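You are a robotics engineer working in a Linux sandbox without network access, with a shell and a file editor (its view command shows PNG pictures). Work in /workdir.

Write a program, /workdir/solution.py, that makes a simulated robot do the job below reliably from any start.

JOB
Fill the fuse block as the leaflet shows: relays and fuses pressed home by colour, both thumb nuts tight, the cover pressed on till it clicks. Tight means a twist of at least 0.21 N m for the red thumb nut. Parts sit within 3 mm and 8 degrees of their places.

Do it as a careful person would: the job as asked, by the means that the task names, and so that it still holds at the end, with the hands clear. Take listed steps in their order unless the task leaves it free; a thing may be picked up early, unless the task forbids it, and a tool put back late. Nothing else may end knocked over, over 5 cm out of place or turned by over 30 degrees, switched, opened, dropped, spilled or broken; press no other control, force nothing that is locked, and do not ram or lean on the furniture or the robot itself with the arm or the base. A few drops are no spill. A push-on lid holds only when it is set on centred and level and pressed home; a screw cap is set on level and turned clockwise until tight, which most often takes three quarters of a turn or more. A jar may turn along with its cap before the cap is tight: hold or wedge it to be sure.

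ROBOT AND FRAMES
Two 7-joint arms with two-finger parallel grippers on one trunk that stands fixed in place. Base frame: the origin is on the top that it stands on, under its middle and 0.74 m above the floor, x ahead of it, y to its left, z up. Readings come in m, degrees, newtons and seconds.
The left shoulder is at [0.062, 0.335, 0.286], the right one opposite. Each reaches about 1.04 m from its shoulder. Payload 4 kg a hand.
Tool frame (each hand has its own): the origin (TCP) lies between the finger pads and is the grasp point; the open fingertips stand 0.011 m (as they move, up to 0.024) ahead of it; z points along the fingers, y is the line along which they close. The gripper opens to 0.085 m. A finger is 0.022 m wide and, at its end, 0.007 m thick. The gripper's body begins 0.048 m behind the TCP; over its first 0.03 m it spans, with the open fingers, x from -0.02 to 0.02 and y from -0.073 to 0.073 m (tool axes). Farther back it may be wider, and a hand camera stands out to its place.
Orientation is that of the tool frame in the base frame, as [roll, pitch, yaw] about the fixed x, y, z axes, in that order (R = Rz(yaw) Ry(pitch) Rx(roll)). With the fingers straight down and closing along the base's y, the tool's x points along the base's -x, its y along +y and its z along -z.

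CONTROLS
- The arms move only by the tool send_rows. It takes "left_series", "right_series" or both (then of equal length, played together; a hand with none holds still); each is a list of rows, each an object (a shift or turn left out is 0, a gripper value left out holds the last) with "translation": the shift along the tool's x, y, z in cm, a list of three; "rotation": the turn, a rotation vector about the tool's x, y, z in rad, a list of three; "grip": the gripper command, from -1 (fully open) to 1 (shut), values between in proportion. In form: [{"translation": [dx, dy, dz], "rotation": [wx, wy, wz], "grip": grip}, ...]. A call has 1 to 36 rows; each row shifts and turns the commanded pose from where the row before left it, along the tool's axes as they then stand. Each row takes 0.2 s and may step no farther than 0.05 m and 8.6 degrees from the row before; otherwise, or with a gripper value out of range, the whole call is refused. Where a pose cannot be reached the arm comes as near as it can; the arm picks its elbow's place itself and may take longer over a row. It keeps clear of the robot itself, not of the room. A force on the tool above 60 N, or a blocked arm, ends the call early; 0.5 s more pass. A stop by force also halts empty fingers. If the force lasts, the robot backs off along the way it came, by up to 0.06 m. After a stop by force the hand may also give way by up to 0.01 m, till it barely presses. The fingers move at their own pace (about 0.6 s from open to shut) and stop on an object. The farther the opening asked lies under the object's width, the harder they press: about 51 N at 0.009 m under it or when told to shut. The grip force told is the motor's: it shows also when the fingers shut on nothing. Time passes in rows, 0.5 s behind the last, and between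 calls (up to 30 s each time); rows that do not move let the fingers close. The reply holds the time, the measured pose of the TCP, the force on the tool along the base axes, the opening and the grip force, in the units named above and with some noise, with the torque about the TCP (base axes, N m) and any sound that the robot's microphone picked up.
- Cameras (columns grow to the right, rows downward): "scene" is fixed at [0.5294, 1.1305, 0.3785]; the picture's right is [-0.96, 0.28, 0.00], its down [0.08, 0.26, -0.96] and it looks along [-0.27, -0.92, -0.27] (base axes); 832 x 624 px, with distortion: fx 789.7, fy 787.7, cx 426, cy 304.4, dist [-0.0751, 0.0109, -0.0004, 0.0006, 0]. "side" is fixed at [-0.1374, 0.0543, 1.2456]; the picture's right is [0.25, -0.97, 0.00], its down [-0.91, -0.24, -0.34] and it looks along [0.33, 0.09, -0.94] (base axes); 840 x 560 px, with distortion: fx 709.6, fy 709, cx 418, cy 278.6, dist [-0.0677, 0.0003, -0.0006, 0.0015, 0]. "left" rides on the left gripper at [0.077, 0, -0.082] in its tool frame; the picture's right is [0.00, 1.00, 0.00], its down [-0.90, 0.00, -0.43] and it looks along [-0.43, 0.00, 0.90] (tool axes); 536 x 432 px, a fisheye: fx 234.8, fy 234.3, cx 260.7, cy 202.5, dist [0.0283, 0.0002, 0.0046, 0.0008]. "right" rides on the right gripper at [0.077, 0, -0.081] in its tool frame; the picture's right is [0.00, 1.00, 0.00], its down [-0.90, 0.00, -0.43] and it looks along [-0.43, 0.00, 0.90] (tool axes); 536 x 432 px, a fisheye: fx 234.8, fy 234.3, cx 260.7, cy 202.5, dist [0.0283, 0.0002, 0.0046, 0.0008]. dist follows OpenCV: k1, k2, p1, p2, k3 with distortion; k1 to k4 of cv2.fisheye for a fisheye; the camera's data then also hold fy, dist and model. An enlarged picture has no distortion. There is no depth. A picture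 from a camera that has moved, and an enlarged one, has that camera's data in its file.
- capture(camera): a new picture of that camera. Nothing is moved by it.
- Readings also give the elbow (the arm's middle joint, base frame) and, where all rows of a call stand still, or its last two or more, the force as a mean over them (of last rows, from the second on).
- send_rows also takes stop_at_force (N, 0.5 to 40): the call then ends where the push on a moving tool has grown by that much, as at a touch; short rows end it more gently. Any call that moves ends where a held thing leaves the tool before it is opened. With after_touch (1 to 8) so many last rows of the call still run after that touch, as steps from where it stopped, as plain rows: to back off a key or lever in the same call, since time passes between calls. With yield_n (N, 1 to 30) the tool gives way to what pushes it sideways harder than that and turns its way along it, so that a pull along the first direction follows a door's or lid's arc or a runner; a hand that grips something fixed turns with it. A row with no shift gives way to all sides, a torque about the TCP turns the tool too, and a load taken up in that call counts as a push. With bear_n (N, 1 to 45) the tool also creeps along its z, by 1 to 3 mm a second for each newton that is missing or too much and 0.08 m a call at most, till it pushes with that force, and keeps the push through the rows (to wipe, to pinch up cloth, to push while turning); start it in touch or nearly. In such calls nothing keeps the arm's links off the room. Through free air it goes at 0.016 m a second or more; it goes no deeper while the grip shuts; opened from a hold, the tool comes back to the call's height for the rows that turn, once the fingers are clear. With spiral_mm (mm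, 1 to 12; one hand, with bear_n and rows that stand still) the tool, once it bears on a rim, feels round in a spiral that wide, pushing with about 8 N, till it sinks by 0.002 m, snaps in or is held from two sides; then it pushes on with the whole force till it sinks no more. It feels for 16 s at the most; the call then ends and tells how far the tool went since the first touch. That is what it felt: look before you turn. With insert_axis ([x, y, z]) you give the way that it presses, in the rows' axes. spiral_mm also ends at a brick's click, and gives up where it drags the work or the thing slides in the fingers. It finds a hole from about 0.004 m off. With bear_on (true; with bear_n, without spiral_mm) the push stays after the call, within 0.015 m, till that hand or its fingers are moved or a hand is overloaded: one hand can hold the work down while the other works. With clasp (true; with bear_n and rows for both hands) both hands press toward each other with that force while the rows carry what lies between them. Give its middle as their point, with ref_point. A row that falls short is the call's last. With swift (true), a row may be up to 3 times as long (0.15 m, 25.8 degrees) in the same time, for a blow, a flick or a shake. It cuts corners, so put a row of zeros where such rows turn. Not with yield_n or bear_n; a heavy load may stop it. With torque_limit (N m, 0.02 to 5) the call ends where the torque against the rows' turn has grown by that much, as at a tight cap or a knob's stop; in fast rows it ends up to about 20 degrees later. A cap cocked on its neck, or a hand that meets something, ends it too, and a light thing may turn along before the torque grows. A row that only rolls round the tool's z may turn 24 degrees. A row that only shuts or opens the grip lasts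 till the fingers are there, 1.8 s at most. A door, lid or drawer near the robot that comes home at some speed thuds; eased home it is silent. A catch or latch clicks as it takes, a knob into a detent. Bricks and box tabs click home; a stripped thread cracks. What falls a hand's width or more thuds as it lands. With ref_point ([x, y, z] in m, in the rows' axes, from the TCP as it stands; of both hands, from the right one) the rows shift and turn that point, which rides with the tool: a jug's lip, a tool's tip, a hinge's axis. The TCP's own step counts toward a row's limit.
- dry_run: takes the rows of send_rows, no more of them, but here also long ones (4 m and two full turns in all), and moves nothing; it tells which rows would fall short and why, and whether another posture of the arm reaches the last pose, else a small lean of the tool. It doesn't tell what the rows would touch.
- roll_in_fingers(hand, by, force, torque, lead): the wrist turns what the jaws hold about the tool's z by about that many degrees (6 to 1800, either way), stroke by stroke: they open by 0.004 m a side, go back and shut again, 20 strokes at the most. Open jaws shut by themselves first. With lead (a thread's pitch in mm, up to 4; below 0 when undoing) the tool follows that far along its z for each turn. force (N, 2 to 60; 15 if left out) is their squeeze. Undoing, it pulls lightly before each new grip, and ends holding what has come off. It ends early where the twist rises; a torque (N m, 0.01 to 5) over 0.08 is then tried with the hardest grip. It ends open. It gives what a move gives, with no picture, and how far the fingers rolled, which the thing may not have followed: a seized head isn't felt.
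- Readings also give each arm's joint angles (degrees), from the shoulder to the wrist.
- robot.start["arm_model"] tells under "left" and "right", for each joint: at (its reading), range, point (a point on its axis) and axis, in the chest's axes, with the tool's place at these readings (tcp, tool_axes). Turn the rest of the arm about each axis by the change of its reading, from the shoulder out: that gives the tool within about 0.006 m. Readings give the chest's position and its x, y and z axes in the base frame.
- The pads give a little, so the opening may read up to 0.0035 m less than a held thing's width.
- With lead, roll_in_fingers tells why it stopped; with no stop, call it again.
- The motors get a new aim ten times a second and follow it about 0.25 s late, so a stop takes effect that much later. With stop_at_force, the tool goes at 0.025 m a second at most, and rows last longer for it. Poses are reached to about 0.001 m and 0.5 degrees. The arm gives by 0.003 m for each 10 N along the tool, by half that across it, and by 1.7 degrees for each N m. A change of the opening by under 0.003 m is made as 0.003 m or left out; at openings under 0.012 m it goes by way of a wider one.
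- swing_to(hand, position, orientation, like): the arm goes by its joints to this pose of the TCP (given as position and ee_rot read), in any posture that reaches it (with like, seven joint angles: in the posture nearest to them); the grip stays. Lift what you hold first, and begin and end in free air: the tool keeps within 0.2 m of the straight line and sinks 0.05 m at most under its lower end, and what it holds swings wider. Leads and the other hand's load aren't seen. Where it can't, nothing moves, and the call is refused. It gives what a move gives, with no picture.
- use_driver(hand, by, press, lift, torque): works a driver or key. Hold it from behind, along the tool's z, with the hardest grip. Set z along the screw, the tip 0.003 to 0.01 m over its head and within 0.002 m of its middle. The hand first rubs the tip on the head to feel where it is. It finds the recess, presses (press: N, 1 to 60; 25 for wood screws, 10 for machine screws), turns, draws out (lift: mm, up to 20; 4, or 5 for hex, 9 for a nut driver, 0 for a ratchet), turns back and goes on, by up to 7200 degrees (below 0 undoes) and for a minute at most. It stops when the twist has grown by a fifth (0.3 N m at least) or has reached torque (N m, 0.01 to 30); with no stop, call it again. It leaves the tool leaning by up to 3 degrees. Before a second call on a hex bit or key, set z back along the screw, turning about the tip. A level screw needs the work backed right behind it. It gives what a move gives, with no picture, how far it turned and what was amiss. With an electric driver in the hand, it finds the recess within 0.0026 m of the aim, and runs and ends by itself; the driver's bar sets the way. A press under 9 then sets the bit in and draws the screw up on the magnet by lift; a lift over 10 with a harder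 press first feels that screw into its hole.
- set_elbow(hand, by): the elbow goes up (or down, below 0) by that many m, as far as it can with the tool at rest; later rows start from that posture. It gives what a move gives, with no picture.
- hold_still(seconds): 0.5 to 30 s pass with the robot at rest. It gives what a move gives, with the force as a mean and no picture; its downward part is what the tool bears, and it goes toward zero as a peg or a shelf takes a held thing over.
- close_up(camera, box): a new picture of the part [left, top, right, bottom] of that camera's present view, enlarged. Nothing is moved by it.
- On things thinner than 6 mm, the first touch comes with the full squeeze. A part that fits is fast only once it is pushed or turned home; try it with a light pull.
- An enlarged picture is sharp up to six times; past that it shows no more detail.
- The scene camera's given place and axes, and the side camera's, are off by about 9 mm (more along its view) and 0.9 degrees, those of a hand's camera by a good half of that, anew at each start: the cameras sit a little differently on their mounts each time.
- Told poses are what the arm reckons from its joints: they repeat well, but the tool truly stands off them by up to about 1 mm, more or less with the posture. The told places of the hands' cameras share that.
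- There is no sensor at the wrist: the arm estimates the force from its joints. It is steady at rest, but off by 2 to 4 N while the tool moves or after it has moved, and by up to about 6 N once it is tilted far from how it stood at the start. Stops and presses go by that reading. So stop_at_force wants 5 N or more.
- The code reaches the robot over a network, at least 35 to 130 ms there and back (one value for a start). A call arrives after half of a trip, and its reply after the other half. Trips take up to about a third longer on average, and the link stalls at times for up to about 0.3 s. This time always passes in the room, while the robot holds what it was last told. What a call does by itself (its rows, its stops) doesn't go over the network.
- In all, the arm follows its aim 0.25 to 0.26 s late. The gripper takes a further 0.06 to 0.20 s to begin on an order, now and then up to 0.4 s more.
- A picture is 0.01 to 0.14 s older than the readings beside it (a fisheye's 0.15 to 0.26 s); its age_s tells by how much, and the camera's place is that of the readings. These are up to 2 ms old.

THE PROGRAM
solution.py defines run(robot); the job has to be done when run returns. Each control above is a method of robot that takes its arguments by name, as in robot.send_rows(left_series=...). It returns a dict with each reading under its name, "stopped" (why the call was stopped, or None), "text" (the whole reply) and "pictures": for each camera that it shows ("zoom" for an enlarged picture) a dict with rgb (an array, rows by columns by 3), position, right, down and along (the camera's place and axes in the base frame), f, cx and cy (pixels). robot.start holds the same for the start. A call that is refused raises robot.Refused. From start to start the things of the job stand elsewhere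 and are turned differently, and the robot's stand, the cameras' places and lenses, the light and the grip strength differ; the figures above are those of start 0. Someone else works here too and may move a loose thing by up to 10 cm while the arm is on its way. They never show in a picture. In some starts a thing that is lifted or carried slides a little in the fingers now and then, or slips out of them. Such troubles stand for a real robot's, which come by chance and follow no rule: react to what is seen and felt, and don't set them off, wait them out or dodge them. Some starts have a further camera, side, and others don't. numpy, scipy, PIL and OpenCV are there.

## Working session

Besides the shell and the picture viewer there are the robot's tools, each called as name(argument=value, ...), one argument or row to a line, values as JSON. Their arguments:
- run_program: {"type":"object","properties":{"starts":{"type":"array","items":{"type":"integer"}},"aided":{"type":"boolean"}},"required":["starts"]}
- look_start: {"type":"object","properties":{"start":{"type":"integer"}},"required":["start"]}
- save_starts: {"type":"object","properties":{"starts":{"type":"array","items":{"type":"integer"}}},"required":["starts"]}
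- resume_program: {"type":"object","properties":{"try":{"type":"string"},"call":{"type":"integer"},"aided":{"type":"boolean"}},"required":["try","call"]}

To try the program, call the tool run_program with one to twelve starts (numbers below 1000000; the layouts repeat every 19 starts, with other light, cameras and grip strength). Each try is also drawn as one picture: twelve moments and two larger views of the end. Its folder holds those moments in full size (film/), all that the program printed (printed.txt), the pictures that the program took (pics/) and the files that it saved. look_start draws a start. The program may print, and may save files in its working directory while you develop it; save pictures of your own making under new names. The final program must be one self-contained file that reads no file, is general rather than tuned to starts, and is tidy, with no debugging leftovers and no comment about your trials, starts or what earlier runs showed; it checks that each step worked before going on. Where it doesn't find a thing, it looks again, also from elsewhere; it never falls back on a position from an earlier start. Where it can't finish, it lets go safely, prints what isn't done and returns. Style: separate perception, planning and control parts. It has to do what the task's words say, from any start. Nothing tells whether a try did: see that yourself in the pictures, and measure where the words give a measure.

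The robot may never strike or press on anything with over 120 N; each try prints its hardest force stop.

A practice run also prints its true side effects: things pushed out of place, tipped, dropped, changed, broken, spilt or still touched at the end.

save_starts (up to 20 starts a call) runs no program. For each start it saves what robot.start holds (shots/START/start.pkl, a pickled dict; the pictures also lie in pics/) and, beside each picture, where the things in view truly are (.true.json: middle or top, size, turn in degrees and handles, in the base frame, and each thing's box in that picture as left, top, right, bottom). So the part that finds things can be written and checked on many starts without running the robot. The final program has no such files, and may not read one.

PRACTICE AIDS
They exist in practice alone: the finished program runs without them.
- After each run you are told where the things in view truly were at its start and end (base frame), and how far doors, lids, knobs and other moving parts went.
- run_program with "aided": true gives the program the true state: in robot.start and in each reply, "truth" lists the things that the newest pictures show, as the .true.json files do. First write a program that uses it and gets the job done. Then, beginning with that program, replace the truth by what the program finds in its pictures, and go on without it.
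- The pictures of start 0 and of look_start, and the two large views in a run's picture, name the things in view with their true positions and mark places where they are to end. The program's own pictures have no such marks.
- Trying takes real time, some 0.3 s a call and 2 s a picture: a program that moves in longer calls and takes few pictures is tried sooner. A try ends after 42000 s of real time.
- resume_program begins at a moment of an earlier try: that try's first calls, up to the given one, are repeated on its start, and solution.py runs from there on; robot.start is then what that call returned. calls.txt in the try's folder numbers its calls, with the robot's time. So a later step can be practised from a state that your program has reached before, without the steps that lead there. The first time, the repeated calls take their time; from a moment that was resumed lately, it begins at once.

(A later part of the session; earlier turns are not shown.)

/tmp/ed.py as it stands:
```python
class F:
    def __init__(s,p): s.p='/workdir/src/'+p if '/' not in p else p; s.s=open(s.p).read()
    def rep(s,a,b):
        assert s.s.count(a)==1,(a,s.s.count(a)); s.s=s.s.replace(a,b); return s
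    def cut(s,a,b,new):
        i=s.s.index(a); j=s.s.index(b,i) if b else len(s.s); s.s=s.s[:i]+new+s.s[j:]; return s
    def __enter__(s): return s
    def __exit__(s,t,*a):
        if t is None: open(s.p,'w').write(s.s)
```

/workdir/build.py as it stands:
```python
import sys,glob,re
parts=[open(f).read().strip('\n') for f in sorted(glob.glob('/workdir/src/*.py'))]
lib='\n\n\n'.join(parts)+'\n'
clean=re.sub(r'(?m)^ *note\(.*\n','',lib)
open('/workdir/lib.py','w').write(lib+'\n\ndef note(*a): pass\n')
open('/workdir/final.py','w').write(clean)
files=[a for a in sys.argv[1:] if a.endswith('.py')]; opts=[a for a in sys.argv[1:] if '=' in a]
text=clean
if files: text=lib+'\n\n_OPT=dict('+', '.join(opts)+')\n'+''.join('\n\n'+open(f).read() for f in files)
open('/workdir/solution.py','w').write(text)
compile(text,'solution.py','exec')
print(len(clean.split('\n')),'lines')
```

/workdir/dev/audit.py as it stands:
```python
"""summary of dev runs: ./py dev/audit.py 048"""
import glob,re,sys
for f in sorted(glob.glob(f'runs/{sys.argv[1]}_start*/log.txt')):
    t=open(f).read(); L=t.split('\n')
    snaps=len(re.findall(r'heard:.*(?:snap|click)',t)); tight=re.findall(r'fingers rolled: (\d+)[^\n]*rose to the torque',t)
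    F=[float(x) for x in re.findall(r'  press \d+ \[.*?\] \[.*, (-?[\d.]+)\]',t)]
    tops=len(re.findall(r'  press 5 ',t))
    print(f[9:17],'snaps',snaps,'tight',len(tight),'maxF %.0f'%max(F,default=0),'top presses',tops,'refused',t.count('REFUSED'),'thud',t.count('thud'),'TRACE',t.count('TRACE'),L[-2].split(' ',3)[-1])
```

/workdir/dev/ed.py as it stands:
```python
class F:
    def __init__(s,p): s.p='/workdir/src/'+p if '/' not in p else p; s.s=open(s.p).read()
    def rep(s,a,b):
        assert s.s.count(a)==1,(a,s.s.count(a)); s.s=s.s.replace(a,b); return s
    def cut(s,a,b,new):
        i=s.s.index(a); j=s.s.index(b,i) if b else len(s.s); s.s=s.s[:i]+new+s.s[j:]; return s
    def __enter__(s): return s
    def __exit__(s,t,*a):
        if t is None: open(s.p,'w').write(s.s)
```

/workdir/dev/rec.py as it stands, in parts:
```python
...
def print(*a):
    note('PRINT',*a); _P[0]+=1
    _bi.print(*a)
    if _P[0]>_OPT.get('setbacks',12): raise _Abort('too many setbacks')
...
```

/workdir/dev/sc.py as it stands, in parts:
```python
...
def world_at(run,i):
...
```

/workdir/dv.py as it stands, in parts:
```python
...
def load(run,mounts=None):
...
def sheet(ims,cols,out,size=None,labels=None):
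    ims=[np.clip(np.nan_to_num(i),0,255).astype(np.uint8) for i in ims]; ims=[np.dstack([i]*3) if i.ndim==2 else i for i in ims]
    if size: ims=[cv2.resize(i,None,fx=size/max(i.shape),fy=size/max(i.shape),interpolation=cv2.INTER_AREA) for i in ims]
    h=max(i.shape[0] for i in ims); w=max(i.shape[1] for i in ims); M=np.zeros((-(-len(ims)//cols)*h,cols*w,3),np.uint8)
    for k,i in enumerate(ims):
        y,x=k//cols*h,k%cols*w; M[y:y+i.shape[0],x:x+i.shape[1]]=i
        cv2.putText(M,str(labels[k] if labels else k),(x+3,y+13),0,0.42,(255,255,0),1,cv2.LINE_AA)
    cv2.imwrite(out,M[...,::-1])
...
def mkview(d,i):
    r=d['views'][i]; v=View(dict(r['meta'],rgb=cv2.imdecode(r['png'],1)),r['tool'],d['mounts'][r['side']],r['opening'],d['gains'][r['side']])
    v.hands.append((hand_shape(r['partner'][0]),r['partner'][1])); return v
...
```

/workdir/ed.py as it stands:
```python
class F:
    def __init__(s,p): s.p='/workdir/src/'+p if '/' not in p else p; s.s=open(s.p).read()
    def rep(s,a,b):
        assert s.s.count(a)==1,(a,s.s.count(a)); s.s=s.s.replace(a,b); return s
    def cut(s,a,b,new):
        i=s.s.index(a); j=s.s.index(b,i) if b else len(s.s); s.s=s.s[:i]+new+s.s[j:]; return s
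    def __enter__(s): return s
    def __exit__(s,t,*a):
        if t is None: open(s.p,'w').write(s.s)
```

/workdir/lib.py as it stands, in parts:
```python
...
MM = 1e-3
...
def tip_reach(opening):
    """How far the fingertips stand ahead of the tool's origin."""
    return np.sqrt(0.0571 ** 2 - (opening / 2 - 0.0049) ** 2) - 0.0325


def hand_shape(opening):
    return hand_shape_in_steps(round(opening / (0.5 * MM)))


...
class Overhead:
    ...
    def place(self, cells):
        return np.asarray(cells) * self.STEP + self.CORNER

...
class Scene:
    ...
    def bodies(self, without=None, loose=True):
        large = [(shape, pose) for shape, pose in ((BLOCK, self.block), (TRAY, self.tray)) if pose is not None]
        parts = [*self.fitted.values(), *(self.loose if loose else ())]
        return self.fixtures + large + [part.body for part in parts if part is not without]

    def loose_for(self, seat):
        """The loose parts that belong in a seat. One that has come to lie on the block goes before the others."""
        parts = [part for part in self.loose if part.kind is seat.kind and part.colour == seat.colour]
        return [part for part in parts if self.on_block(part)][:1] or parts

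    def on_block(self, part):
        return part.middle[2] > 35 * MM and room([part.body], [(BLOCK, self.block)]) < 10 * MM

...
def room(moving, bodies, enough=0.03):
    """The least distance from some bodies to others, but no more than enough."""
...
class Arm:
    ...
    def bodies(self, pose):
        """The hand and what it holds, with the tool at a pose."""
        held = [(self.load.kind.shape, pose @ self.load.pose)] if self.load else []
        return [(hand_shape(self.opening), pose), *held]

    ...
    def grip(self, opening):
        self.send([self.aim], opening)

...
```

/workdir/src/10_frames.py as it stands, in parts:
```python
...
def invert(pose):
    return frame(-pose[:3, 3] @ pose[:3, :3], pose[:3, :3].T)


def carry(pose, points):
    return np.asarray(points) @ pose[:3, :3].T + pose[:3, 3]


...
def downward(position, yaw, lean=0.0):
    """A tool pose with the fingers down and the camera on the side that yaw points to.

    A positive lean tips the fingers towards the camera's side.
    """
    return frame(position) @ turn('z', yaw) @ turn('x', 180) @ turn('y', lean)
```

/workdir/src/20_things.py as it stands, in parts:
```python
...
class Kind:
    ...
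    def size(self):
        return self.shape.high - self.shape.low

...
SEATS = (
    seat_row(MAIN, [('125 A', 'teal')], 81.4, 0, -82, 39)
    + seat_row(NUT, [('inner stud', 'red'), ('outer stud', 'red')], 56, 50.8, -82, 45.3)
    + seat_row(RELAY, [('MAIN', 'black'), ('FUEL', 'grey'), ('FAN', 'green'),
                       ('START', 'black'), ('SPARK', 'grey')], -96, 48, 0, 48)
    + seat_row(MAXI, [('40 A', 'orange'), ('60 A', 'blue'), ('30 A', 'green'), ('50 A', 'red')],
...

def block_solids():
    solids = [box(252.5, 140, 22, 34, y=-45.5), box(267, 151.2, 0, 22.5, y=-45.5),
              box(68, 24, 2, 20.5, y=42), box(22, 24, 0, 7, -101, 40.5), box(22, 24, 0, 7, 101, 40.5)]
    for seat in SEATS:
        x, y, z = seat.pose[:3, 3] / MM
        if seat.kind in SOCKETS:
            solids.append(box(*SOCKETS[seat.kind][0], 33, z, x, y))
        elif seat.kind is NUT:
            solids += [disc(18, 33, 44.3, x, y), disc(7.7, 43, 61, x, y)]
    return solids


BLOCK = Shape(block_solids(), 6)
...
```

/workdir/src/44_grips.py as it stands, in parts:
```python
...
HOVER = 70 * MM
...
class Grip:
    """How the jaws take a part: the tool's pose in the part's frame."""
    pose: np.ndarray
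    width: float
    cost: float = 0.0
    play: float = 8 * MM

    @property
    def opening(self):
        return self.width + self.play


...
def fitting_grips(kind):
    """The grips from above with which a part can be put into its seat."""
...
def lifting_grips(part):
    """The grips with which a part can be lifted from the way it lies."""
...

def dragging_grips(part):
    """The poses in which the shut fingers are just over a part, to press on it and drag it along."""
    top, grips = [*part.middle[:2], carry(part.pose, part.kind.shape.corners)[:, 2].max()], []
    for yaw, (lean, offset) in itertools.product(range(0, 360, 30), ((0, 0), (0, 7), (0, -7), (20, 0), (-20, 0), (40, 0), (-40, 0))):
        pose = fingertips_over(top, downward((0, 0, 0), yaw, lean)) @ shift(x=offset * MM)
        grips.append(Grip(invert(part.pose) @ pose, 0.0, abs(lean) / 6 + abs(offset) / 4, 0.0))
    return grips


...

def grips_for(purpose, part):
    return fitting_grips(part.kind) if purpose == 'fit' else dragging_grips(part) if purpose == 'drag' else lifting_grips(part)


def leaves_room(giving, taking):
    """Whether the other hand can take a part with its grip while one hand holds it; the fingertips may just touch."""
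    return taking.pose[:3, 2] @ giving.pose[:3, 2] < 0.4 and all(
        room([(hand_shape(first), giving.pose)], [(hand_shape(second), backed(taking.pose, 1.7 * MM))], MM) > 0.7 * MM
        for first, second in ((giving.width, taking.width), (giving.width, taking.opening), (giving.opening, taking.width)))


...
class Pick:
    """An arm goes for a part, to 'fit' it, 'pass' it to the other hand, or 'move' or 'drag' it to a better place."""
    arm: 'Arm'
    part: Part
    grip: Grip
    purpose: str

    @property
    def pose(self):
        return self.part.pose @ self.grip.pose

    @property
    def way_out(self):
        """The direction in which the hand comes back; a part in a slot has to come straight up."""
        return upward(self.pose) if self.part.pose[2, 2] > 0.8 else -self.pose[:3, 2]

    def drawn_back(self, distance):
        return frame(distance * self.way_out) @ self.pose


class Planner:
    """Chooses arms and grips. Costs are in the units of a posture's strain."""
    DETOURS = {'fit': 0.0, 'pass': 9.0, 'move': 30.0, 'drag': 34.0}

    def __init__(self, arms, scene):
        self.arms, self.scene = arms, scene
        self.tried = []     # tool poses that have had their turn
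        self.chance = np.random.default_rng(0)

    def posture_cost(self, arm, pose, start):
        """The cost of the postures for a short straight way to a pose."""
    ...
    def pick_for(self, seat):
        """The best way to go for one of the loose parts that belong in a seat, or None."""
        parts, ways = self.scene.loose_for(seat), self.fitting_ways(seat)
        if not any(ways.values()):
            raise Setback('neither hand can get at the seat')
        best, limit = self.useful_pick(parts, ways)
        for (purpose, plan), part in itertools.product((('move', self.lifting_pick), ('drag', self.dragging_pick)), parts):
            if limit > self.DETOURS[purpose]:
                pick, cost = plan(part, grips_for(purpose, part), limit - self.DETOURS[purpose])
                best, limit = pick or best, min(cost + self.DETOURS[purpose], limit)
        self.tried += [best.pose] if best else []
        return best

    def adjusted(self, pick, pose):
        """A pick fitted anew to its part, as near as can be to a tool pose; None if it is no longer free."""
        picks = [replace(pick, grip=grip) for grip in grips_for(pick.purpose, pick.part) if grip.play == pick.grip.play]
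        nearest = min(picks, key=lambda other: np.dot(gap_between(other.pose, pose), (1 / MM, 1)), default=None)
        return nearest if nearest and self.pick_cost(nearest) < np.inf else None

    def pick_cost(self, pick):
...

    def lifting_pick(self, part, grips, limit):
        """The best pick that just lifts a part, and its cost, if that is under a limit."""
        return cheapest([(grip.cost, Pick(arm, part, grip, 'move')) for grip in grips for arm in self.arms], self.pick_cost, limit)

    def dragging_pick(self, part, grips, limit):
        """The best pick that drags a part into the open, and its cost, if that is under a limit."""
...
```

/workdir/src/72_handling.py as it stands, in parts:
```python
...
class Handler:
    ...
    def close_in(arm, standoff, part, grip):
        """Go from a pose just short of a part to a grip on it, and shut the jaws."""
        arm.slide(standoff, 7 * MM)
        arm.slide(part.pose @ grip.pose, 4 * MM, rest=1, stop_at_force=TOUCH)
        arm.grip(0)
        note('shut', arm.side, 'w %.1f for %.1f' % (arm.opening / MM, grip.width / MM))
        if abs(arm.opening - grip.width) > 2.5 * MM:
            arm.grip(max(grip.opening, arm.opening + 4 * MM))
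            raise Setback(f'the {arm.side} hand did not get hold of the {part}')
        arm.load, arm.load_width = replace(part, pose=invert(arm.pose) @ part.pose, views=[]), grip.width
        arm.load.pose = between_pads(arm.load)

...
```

```bash
cd /workdir
python build.py >/dev/null; ./py dev/audit.py 048; ls runs/048_start164/film; ./py - <<'E'
from dv import *
ims=[];lab=[]
for s in range(162,174):
    d=pickle.load(open(f'runs/048_start{s}/rec.pkl','rb')); ims.append(mkview(d,len(d['views'])-1).rgb); lab.append(s)
sheet(ims,4,'/tmp/v.png',size=360,labels=lab)
E
```

```text
start162 snaps 16 tight 2 maxF 43 top presses 0 refused 8 thud 0 TRACE 0 END real 2017 cpu 210
start163 snaps 16 tight 2 maxF 56 top presses 0 refused 2 thud 0 TRACE 0 END real 1620 cpu 91
start164 snaps 16 tight 2 maxF 44 top presses 0 refused 2 thud 0 TRACE 0 END real 1714 cpu 130
start165 snaps 16 tight 2 maxF 45 top presses 0 refused 3 thud 0 TRACE 0 END real 2052 cpu 211
start166 snaps 16 tight 2 maxF 48 top presses 0 refused 2 thud 1 TRACE 0 END real 1873 cpu 135
start167 snaps 16 tight 2 maxF 48 top presses 0 refused 4 thud 0 TRACE 0 END real 2010 cpu 173
start168 snaps 16 tight 2 maxF 54 top presses 0 refused 4 thud 0 TRACE 0 END real 1834 cpu 151
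start169 snaps 16 tight 2 maxF 59 top presses 0 refused 3 thud 0 TRACE 0 END real 1695 cpu 95
start170 snaps 16 tight 2 maxF 48 top presses 0 refused 0 thud 0 TRACE 0 END real 1787 cpu 108
start171 snaps 16 tight 2 maxF 50 top presses 0 refused 5 thud 0 TRACE 0 END real 1771 cpu 96
start172 snaps 16 tight 2 maxF 44 top presses 0 refused 0 thud 0 TRACE 0 END real 1678 cpu 107
start173 snaps 16 tight 2 maxF 44 top presses 0 refused 0 thud 0 TRACE 0 END real 1648 cpu 111
00_0s.png
01_29s.png
02_81s.png
03_114s.png
04_150s.png
05_213s.png
06_407s.png
07_686s.png
08_845s.png
09_1042s.png
10_1423s.png
11_1567s.png
```

View /tmp/v.png

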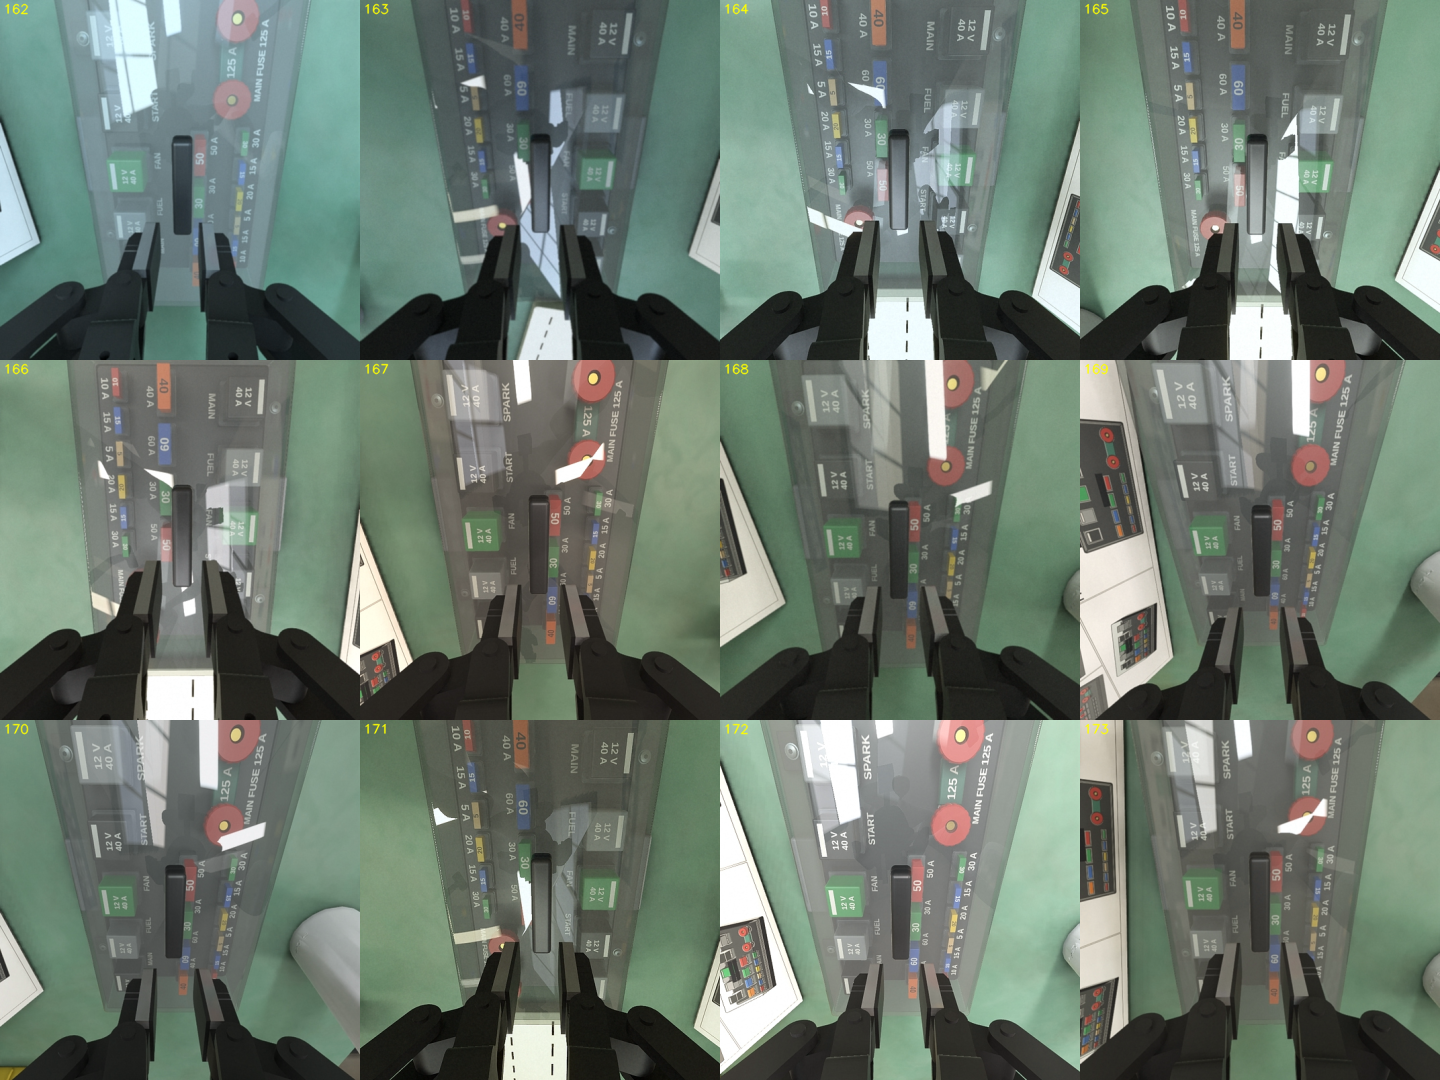

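```bash
cd /workdir && grep -B6 -A2 "press.* 5[6-9]\.[0-9]\]" runs/048_start169/log.txt runs/048_start163/log.txt | cut -c14-130 | head -24; sed -n 1,71p src/10_frames.py | grep -A3 "def downward\|def heading_of"; ./py - <<'E'
from ed import F
with F('20_things.py') as f:
    f.rep('''

def block_solids():''','''AISLES = (-34 * MM, -78.2 * MM)     # the middle lines between the rows of sockets


def block_solids():''')
with F('44_grips.py') as f:
    f.rep('''    play: float = 8 * MM
''','''    play: float = 8 * MM
    rough: bool = False     # whether the part may turn as the jaws shut
''')
    f.rep('''def dragging_grips(part):''','''def fishing_grips(part, block):
    """Rough grips that shut along the block's rows, for a part that is lodged between them."""
    corners = carry(invert(block) @ part.pose, part.kind.shape.corners)
    (left, _, bottom), (right, _, top), own = corners.min(0), corners.max(0), carry(invert(block), part.middle)[1]
    lines = [y for y in (*AISLES, own, own + 4 * MM, own - 4 * MM) if abs(y - own) < 10 * MM]
    return [Grip(invert(part.pose) @ block @ downward([(left + right) / 2, y, level + tip_reach(0.01)], yaw),
                 right - left, (abs(y - own) + level - bottom) / (2 * MM), 6 * MM, rough=True)
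            for y, yaw, level in itertools.product(lines, (90, -90), np.arange(bottom + 0.5 * MM, (bottom + top) / 2, 2 * MM))]


def dragging_grips(part):''')
    f.cut('def grips_for(','def leaves_room(','')
    f.rep("""or 'move' or 'drag' it to a better place.""","""or 'move', 'drag' or 'fish' it to a better place.""")
    f.rep("""'drag': 34.0}""","""'drag': 34.0, 'fish': 40.0}""")
    f.rep('''        for (purpose, plan), part in itertools.product((('move', self.lifting_pick), ('drag', self.dragging_pick)), parts):
            if limit > self.DETOURS[purpose]:
                pick, cost = plan(part, grips_for(purpose, part), limit - self.DETOURS[purpose])
                best, limit = pick or best, min(cost + self.DETOURS[purpose], limit)
''','''        for purpose, part in itertools.product(('move', 'drag', 'fish'), parts):
            if limit > self.DETOURS[purpose]:
                grips, spare = self.grips_for(purpose, part), limit - self.DETOURS[purpose]
                pick, cost = self.dragging_pick(part, grips, spare) if purpose == 'drag' else self.lifting_pick(part, grips, spare, purpose)
                best, limit = pick or best, min(cost + self.DETOURS[purpose], limit)
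''')
    f.rep('''    def adjusted(self, pick, pose):''','''    def grips_for(self, purpose, part):
        if purpose == 'fish':
            return fishing_grips(part, self.scene.block) if self.scene.on_block(part) else []
        return fitting_grips(part.kind) if purpose == 'fit' else dragging_grips(part) if purpose == 'drag' else lifting_grips(part)

    def adjusted(self, pick, pose):''')
    f.rep("for grip in grips_for(pick.purpose, pick.part) if","for grip in self.grips_for(pick.purpose, pick.part) if")
    f.rep('''    def lifting_pick(self, part, grips, limit):''','''    def lifting_pick(self, part, grips, limit, purpose='move'):''')
    f.rep('''Pick(arm, part, grip, 'move')) for grip in grips for arm in self.arms], self.pick_cost, limit)''','''Pick(arm, part, grip, purpose)) for grip in grips for arm in self.arms], self.pick_cost, limit)''')
with F('72_handling.py') as f:
    f.rep('''        if abs(arm.opening - grip.width) > 2.5 * MM:
''','''        width = np.clip(arm.opening, part.kind.size.min(), grip.width) if grip.rough else grip.width
        if abs(arm.opening - width) > 2.5 * MM:
''')
    f.rep("views=[]), grip.width","views=[]), width")
E
python build.py; ./py - <<'E'
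from dev.sc import *
import time
for run,i,seat in (('041_start134',95,11),('041_start136',204,10),('041_start136',276,17),('041_start147',127,12),('041_start144',27,1)):
    L,R,sc,d=world_at(run,i); P=Planner((L,R),sc); t=time.time()
    part=sc.loose_for(SEATS[seat])[0]; G=fishing_grips(part,sc.block)
    pick=P.pick_for(SEATS[seat])
    print(run,part,(carry(invert(sc.block),part.middle)/MM).round(1),len(G),pick and (pick.arm.side,pick.purpose,round(pick.grip.cost,1),round(P.pick_cost(pick),1),round(pick.grip.width/MM),(invert(sc.block)@pick.pose)[:3,3]/MM),'%.1f s'%(time.time()-t))
    if not pick:
        for g in G[:12:1]:
            pk=Pick(L,part,g,'fish'); print('   ',(invert(sc.block)@pk.pose)[:3,3]/MM,[round(P.posture_cost(a,pk.pose,pk.drawn_back(HOVER)),1) for a in (L,R)],[round(room([(hand_shape(w),pk.pose)],[b])/MM,1) for w in (g.width,g.opening) for b in [(BLOCK,sc.block)]],round(room([(hand_shape(g.opening),pk.pose)],sc.bodies(without=part))/MM,1))
E
```

```text
t169/log.txt-#648 t1477 v119    press 20 [-0.1 -1.1 -1.1] [-0.1, 0.5, 25.1]
t169/log.txt-#649 t1478 v119    press 27 [ 0.5 -1.6 -2.5] [0.0, -1.9, 31.1]
t169/log.txt-#650 t1479 v119    press 33 [ 0.2 -2.1 -3.7] [0.1, -1.5, 37.9]
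t169/log.txt-#651 t1480 v119    press 39 [ 0.3 -1.6 -5.8] [0.9, -1.7, 42.6]
t169/log.txt-#652 t1482 v119     send_rows left F [1.5, -0.5, 43.7] w 0.0053 heard: snap
t169/log.txt-#652 t1482 v119    press 45 [ 0.2  0.2 -9.3] [1.5, -0.5, 43.7]
t169/log.txt:#653 t1483 v119    press 51 [  0.    0.5 -10.4] [3.3, 2.1, 58.7]
t169/log.txt-#657 t1488 v120 look_at blue blade fuse off [0.  0.  0.6] ang 0.3 q 0.94
t169/log.txt-#657 t1488 v120 snapshot seat 17 real 1597
def heading_of(pose):
    return np.degrees(np.arctan2(pose[1, 0], pose[0, 0]))


--
def downward(position, yaw, lean=0.0):
    """A tool pose with the fingers down and the camera on the side that yaw points to.

    A positive lean tips the fingers towards the camera's side.
2726 lines
041_start134 red maxi fuse [ 25.6 -31.9  42.7] 32 ('right', 'fish', np.float64(0.3), np.float64(7.0), 42, array([ 23.15, -31.87,  60.32])) 5.8 s
041_start136 green maxi fuse [-27.2 -26.   36.4] 16 ('right', 'fish', np.float64(2.2), np.float64(7.6), 41, array([-25.02, -29.97,  57.15])) 5.5 s
041_start136 green blade fuse [ 10.9 -81.2  35.9] 16 ('right', 'fish', np.float64(2.7), np.float64(12.4), 20, array([ 11.16, -78.2 ,  60.16])) 3.4 s
041_start147 red blade fuse [-99.6 -76.6  35.9] 16 ('right', 'fish', np.float64(1.1), np.float64(13.8), 20, array([-99.4 , -78.2 ,  58.35])) 2.5 s
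041_start144 red thumb nut [-22.2 -35.2  45.9] 56 ('right', 'fish', np.float64(0.3), np.float64(6.6), 29, array([-20.62, -35.22,  59.17])) 1.6 s
```

```bash
cd /workdir && ls && wc -l src/*.py && ls -d run* tries* 2>/dev/null | tail -5
```

```text
bak
base.py
build.py
cal14.npy
dev
dim.py
dump.py
dv.py
ed.py
final.py
kin.py
kin2.py
lg
lib.py
meas.py
mont.py
old
pics
py
runs
scenes
shots
showv.py
solution.py
src
start0
sweep.py
v
    32 src/00_head.py
    71 src/10_frames.py
   252 src/20_things.py
    23 src/22_hand.py
    92 src/30_view.py
   143 src/32_fit.py
   137 src/34_overview.py
    87 src/36_slots.py
   309 src/38_parts.py
    48 src/39_scene.py
   102 src/40_kin.py
   138 src/42_route.py
   404 src/44_grips.py
   189 src/60_control.py
   208 src/70_survey.py
   215 src/72_handling.py
   179 src/74_fitting.py
    72 src/80_job.py
  2701 total
runs
```

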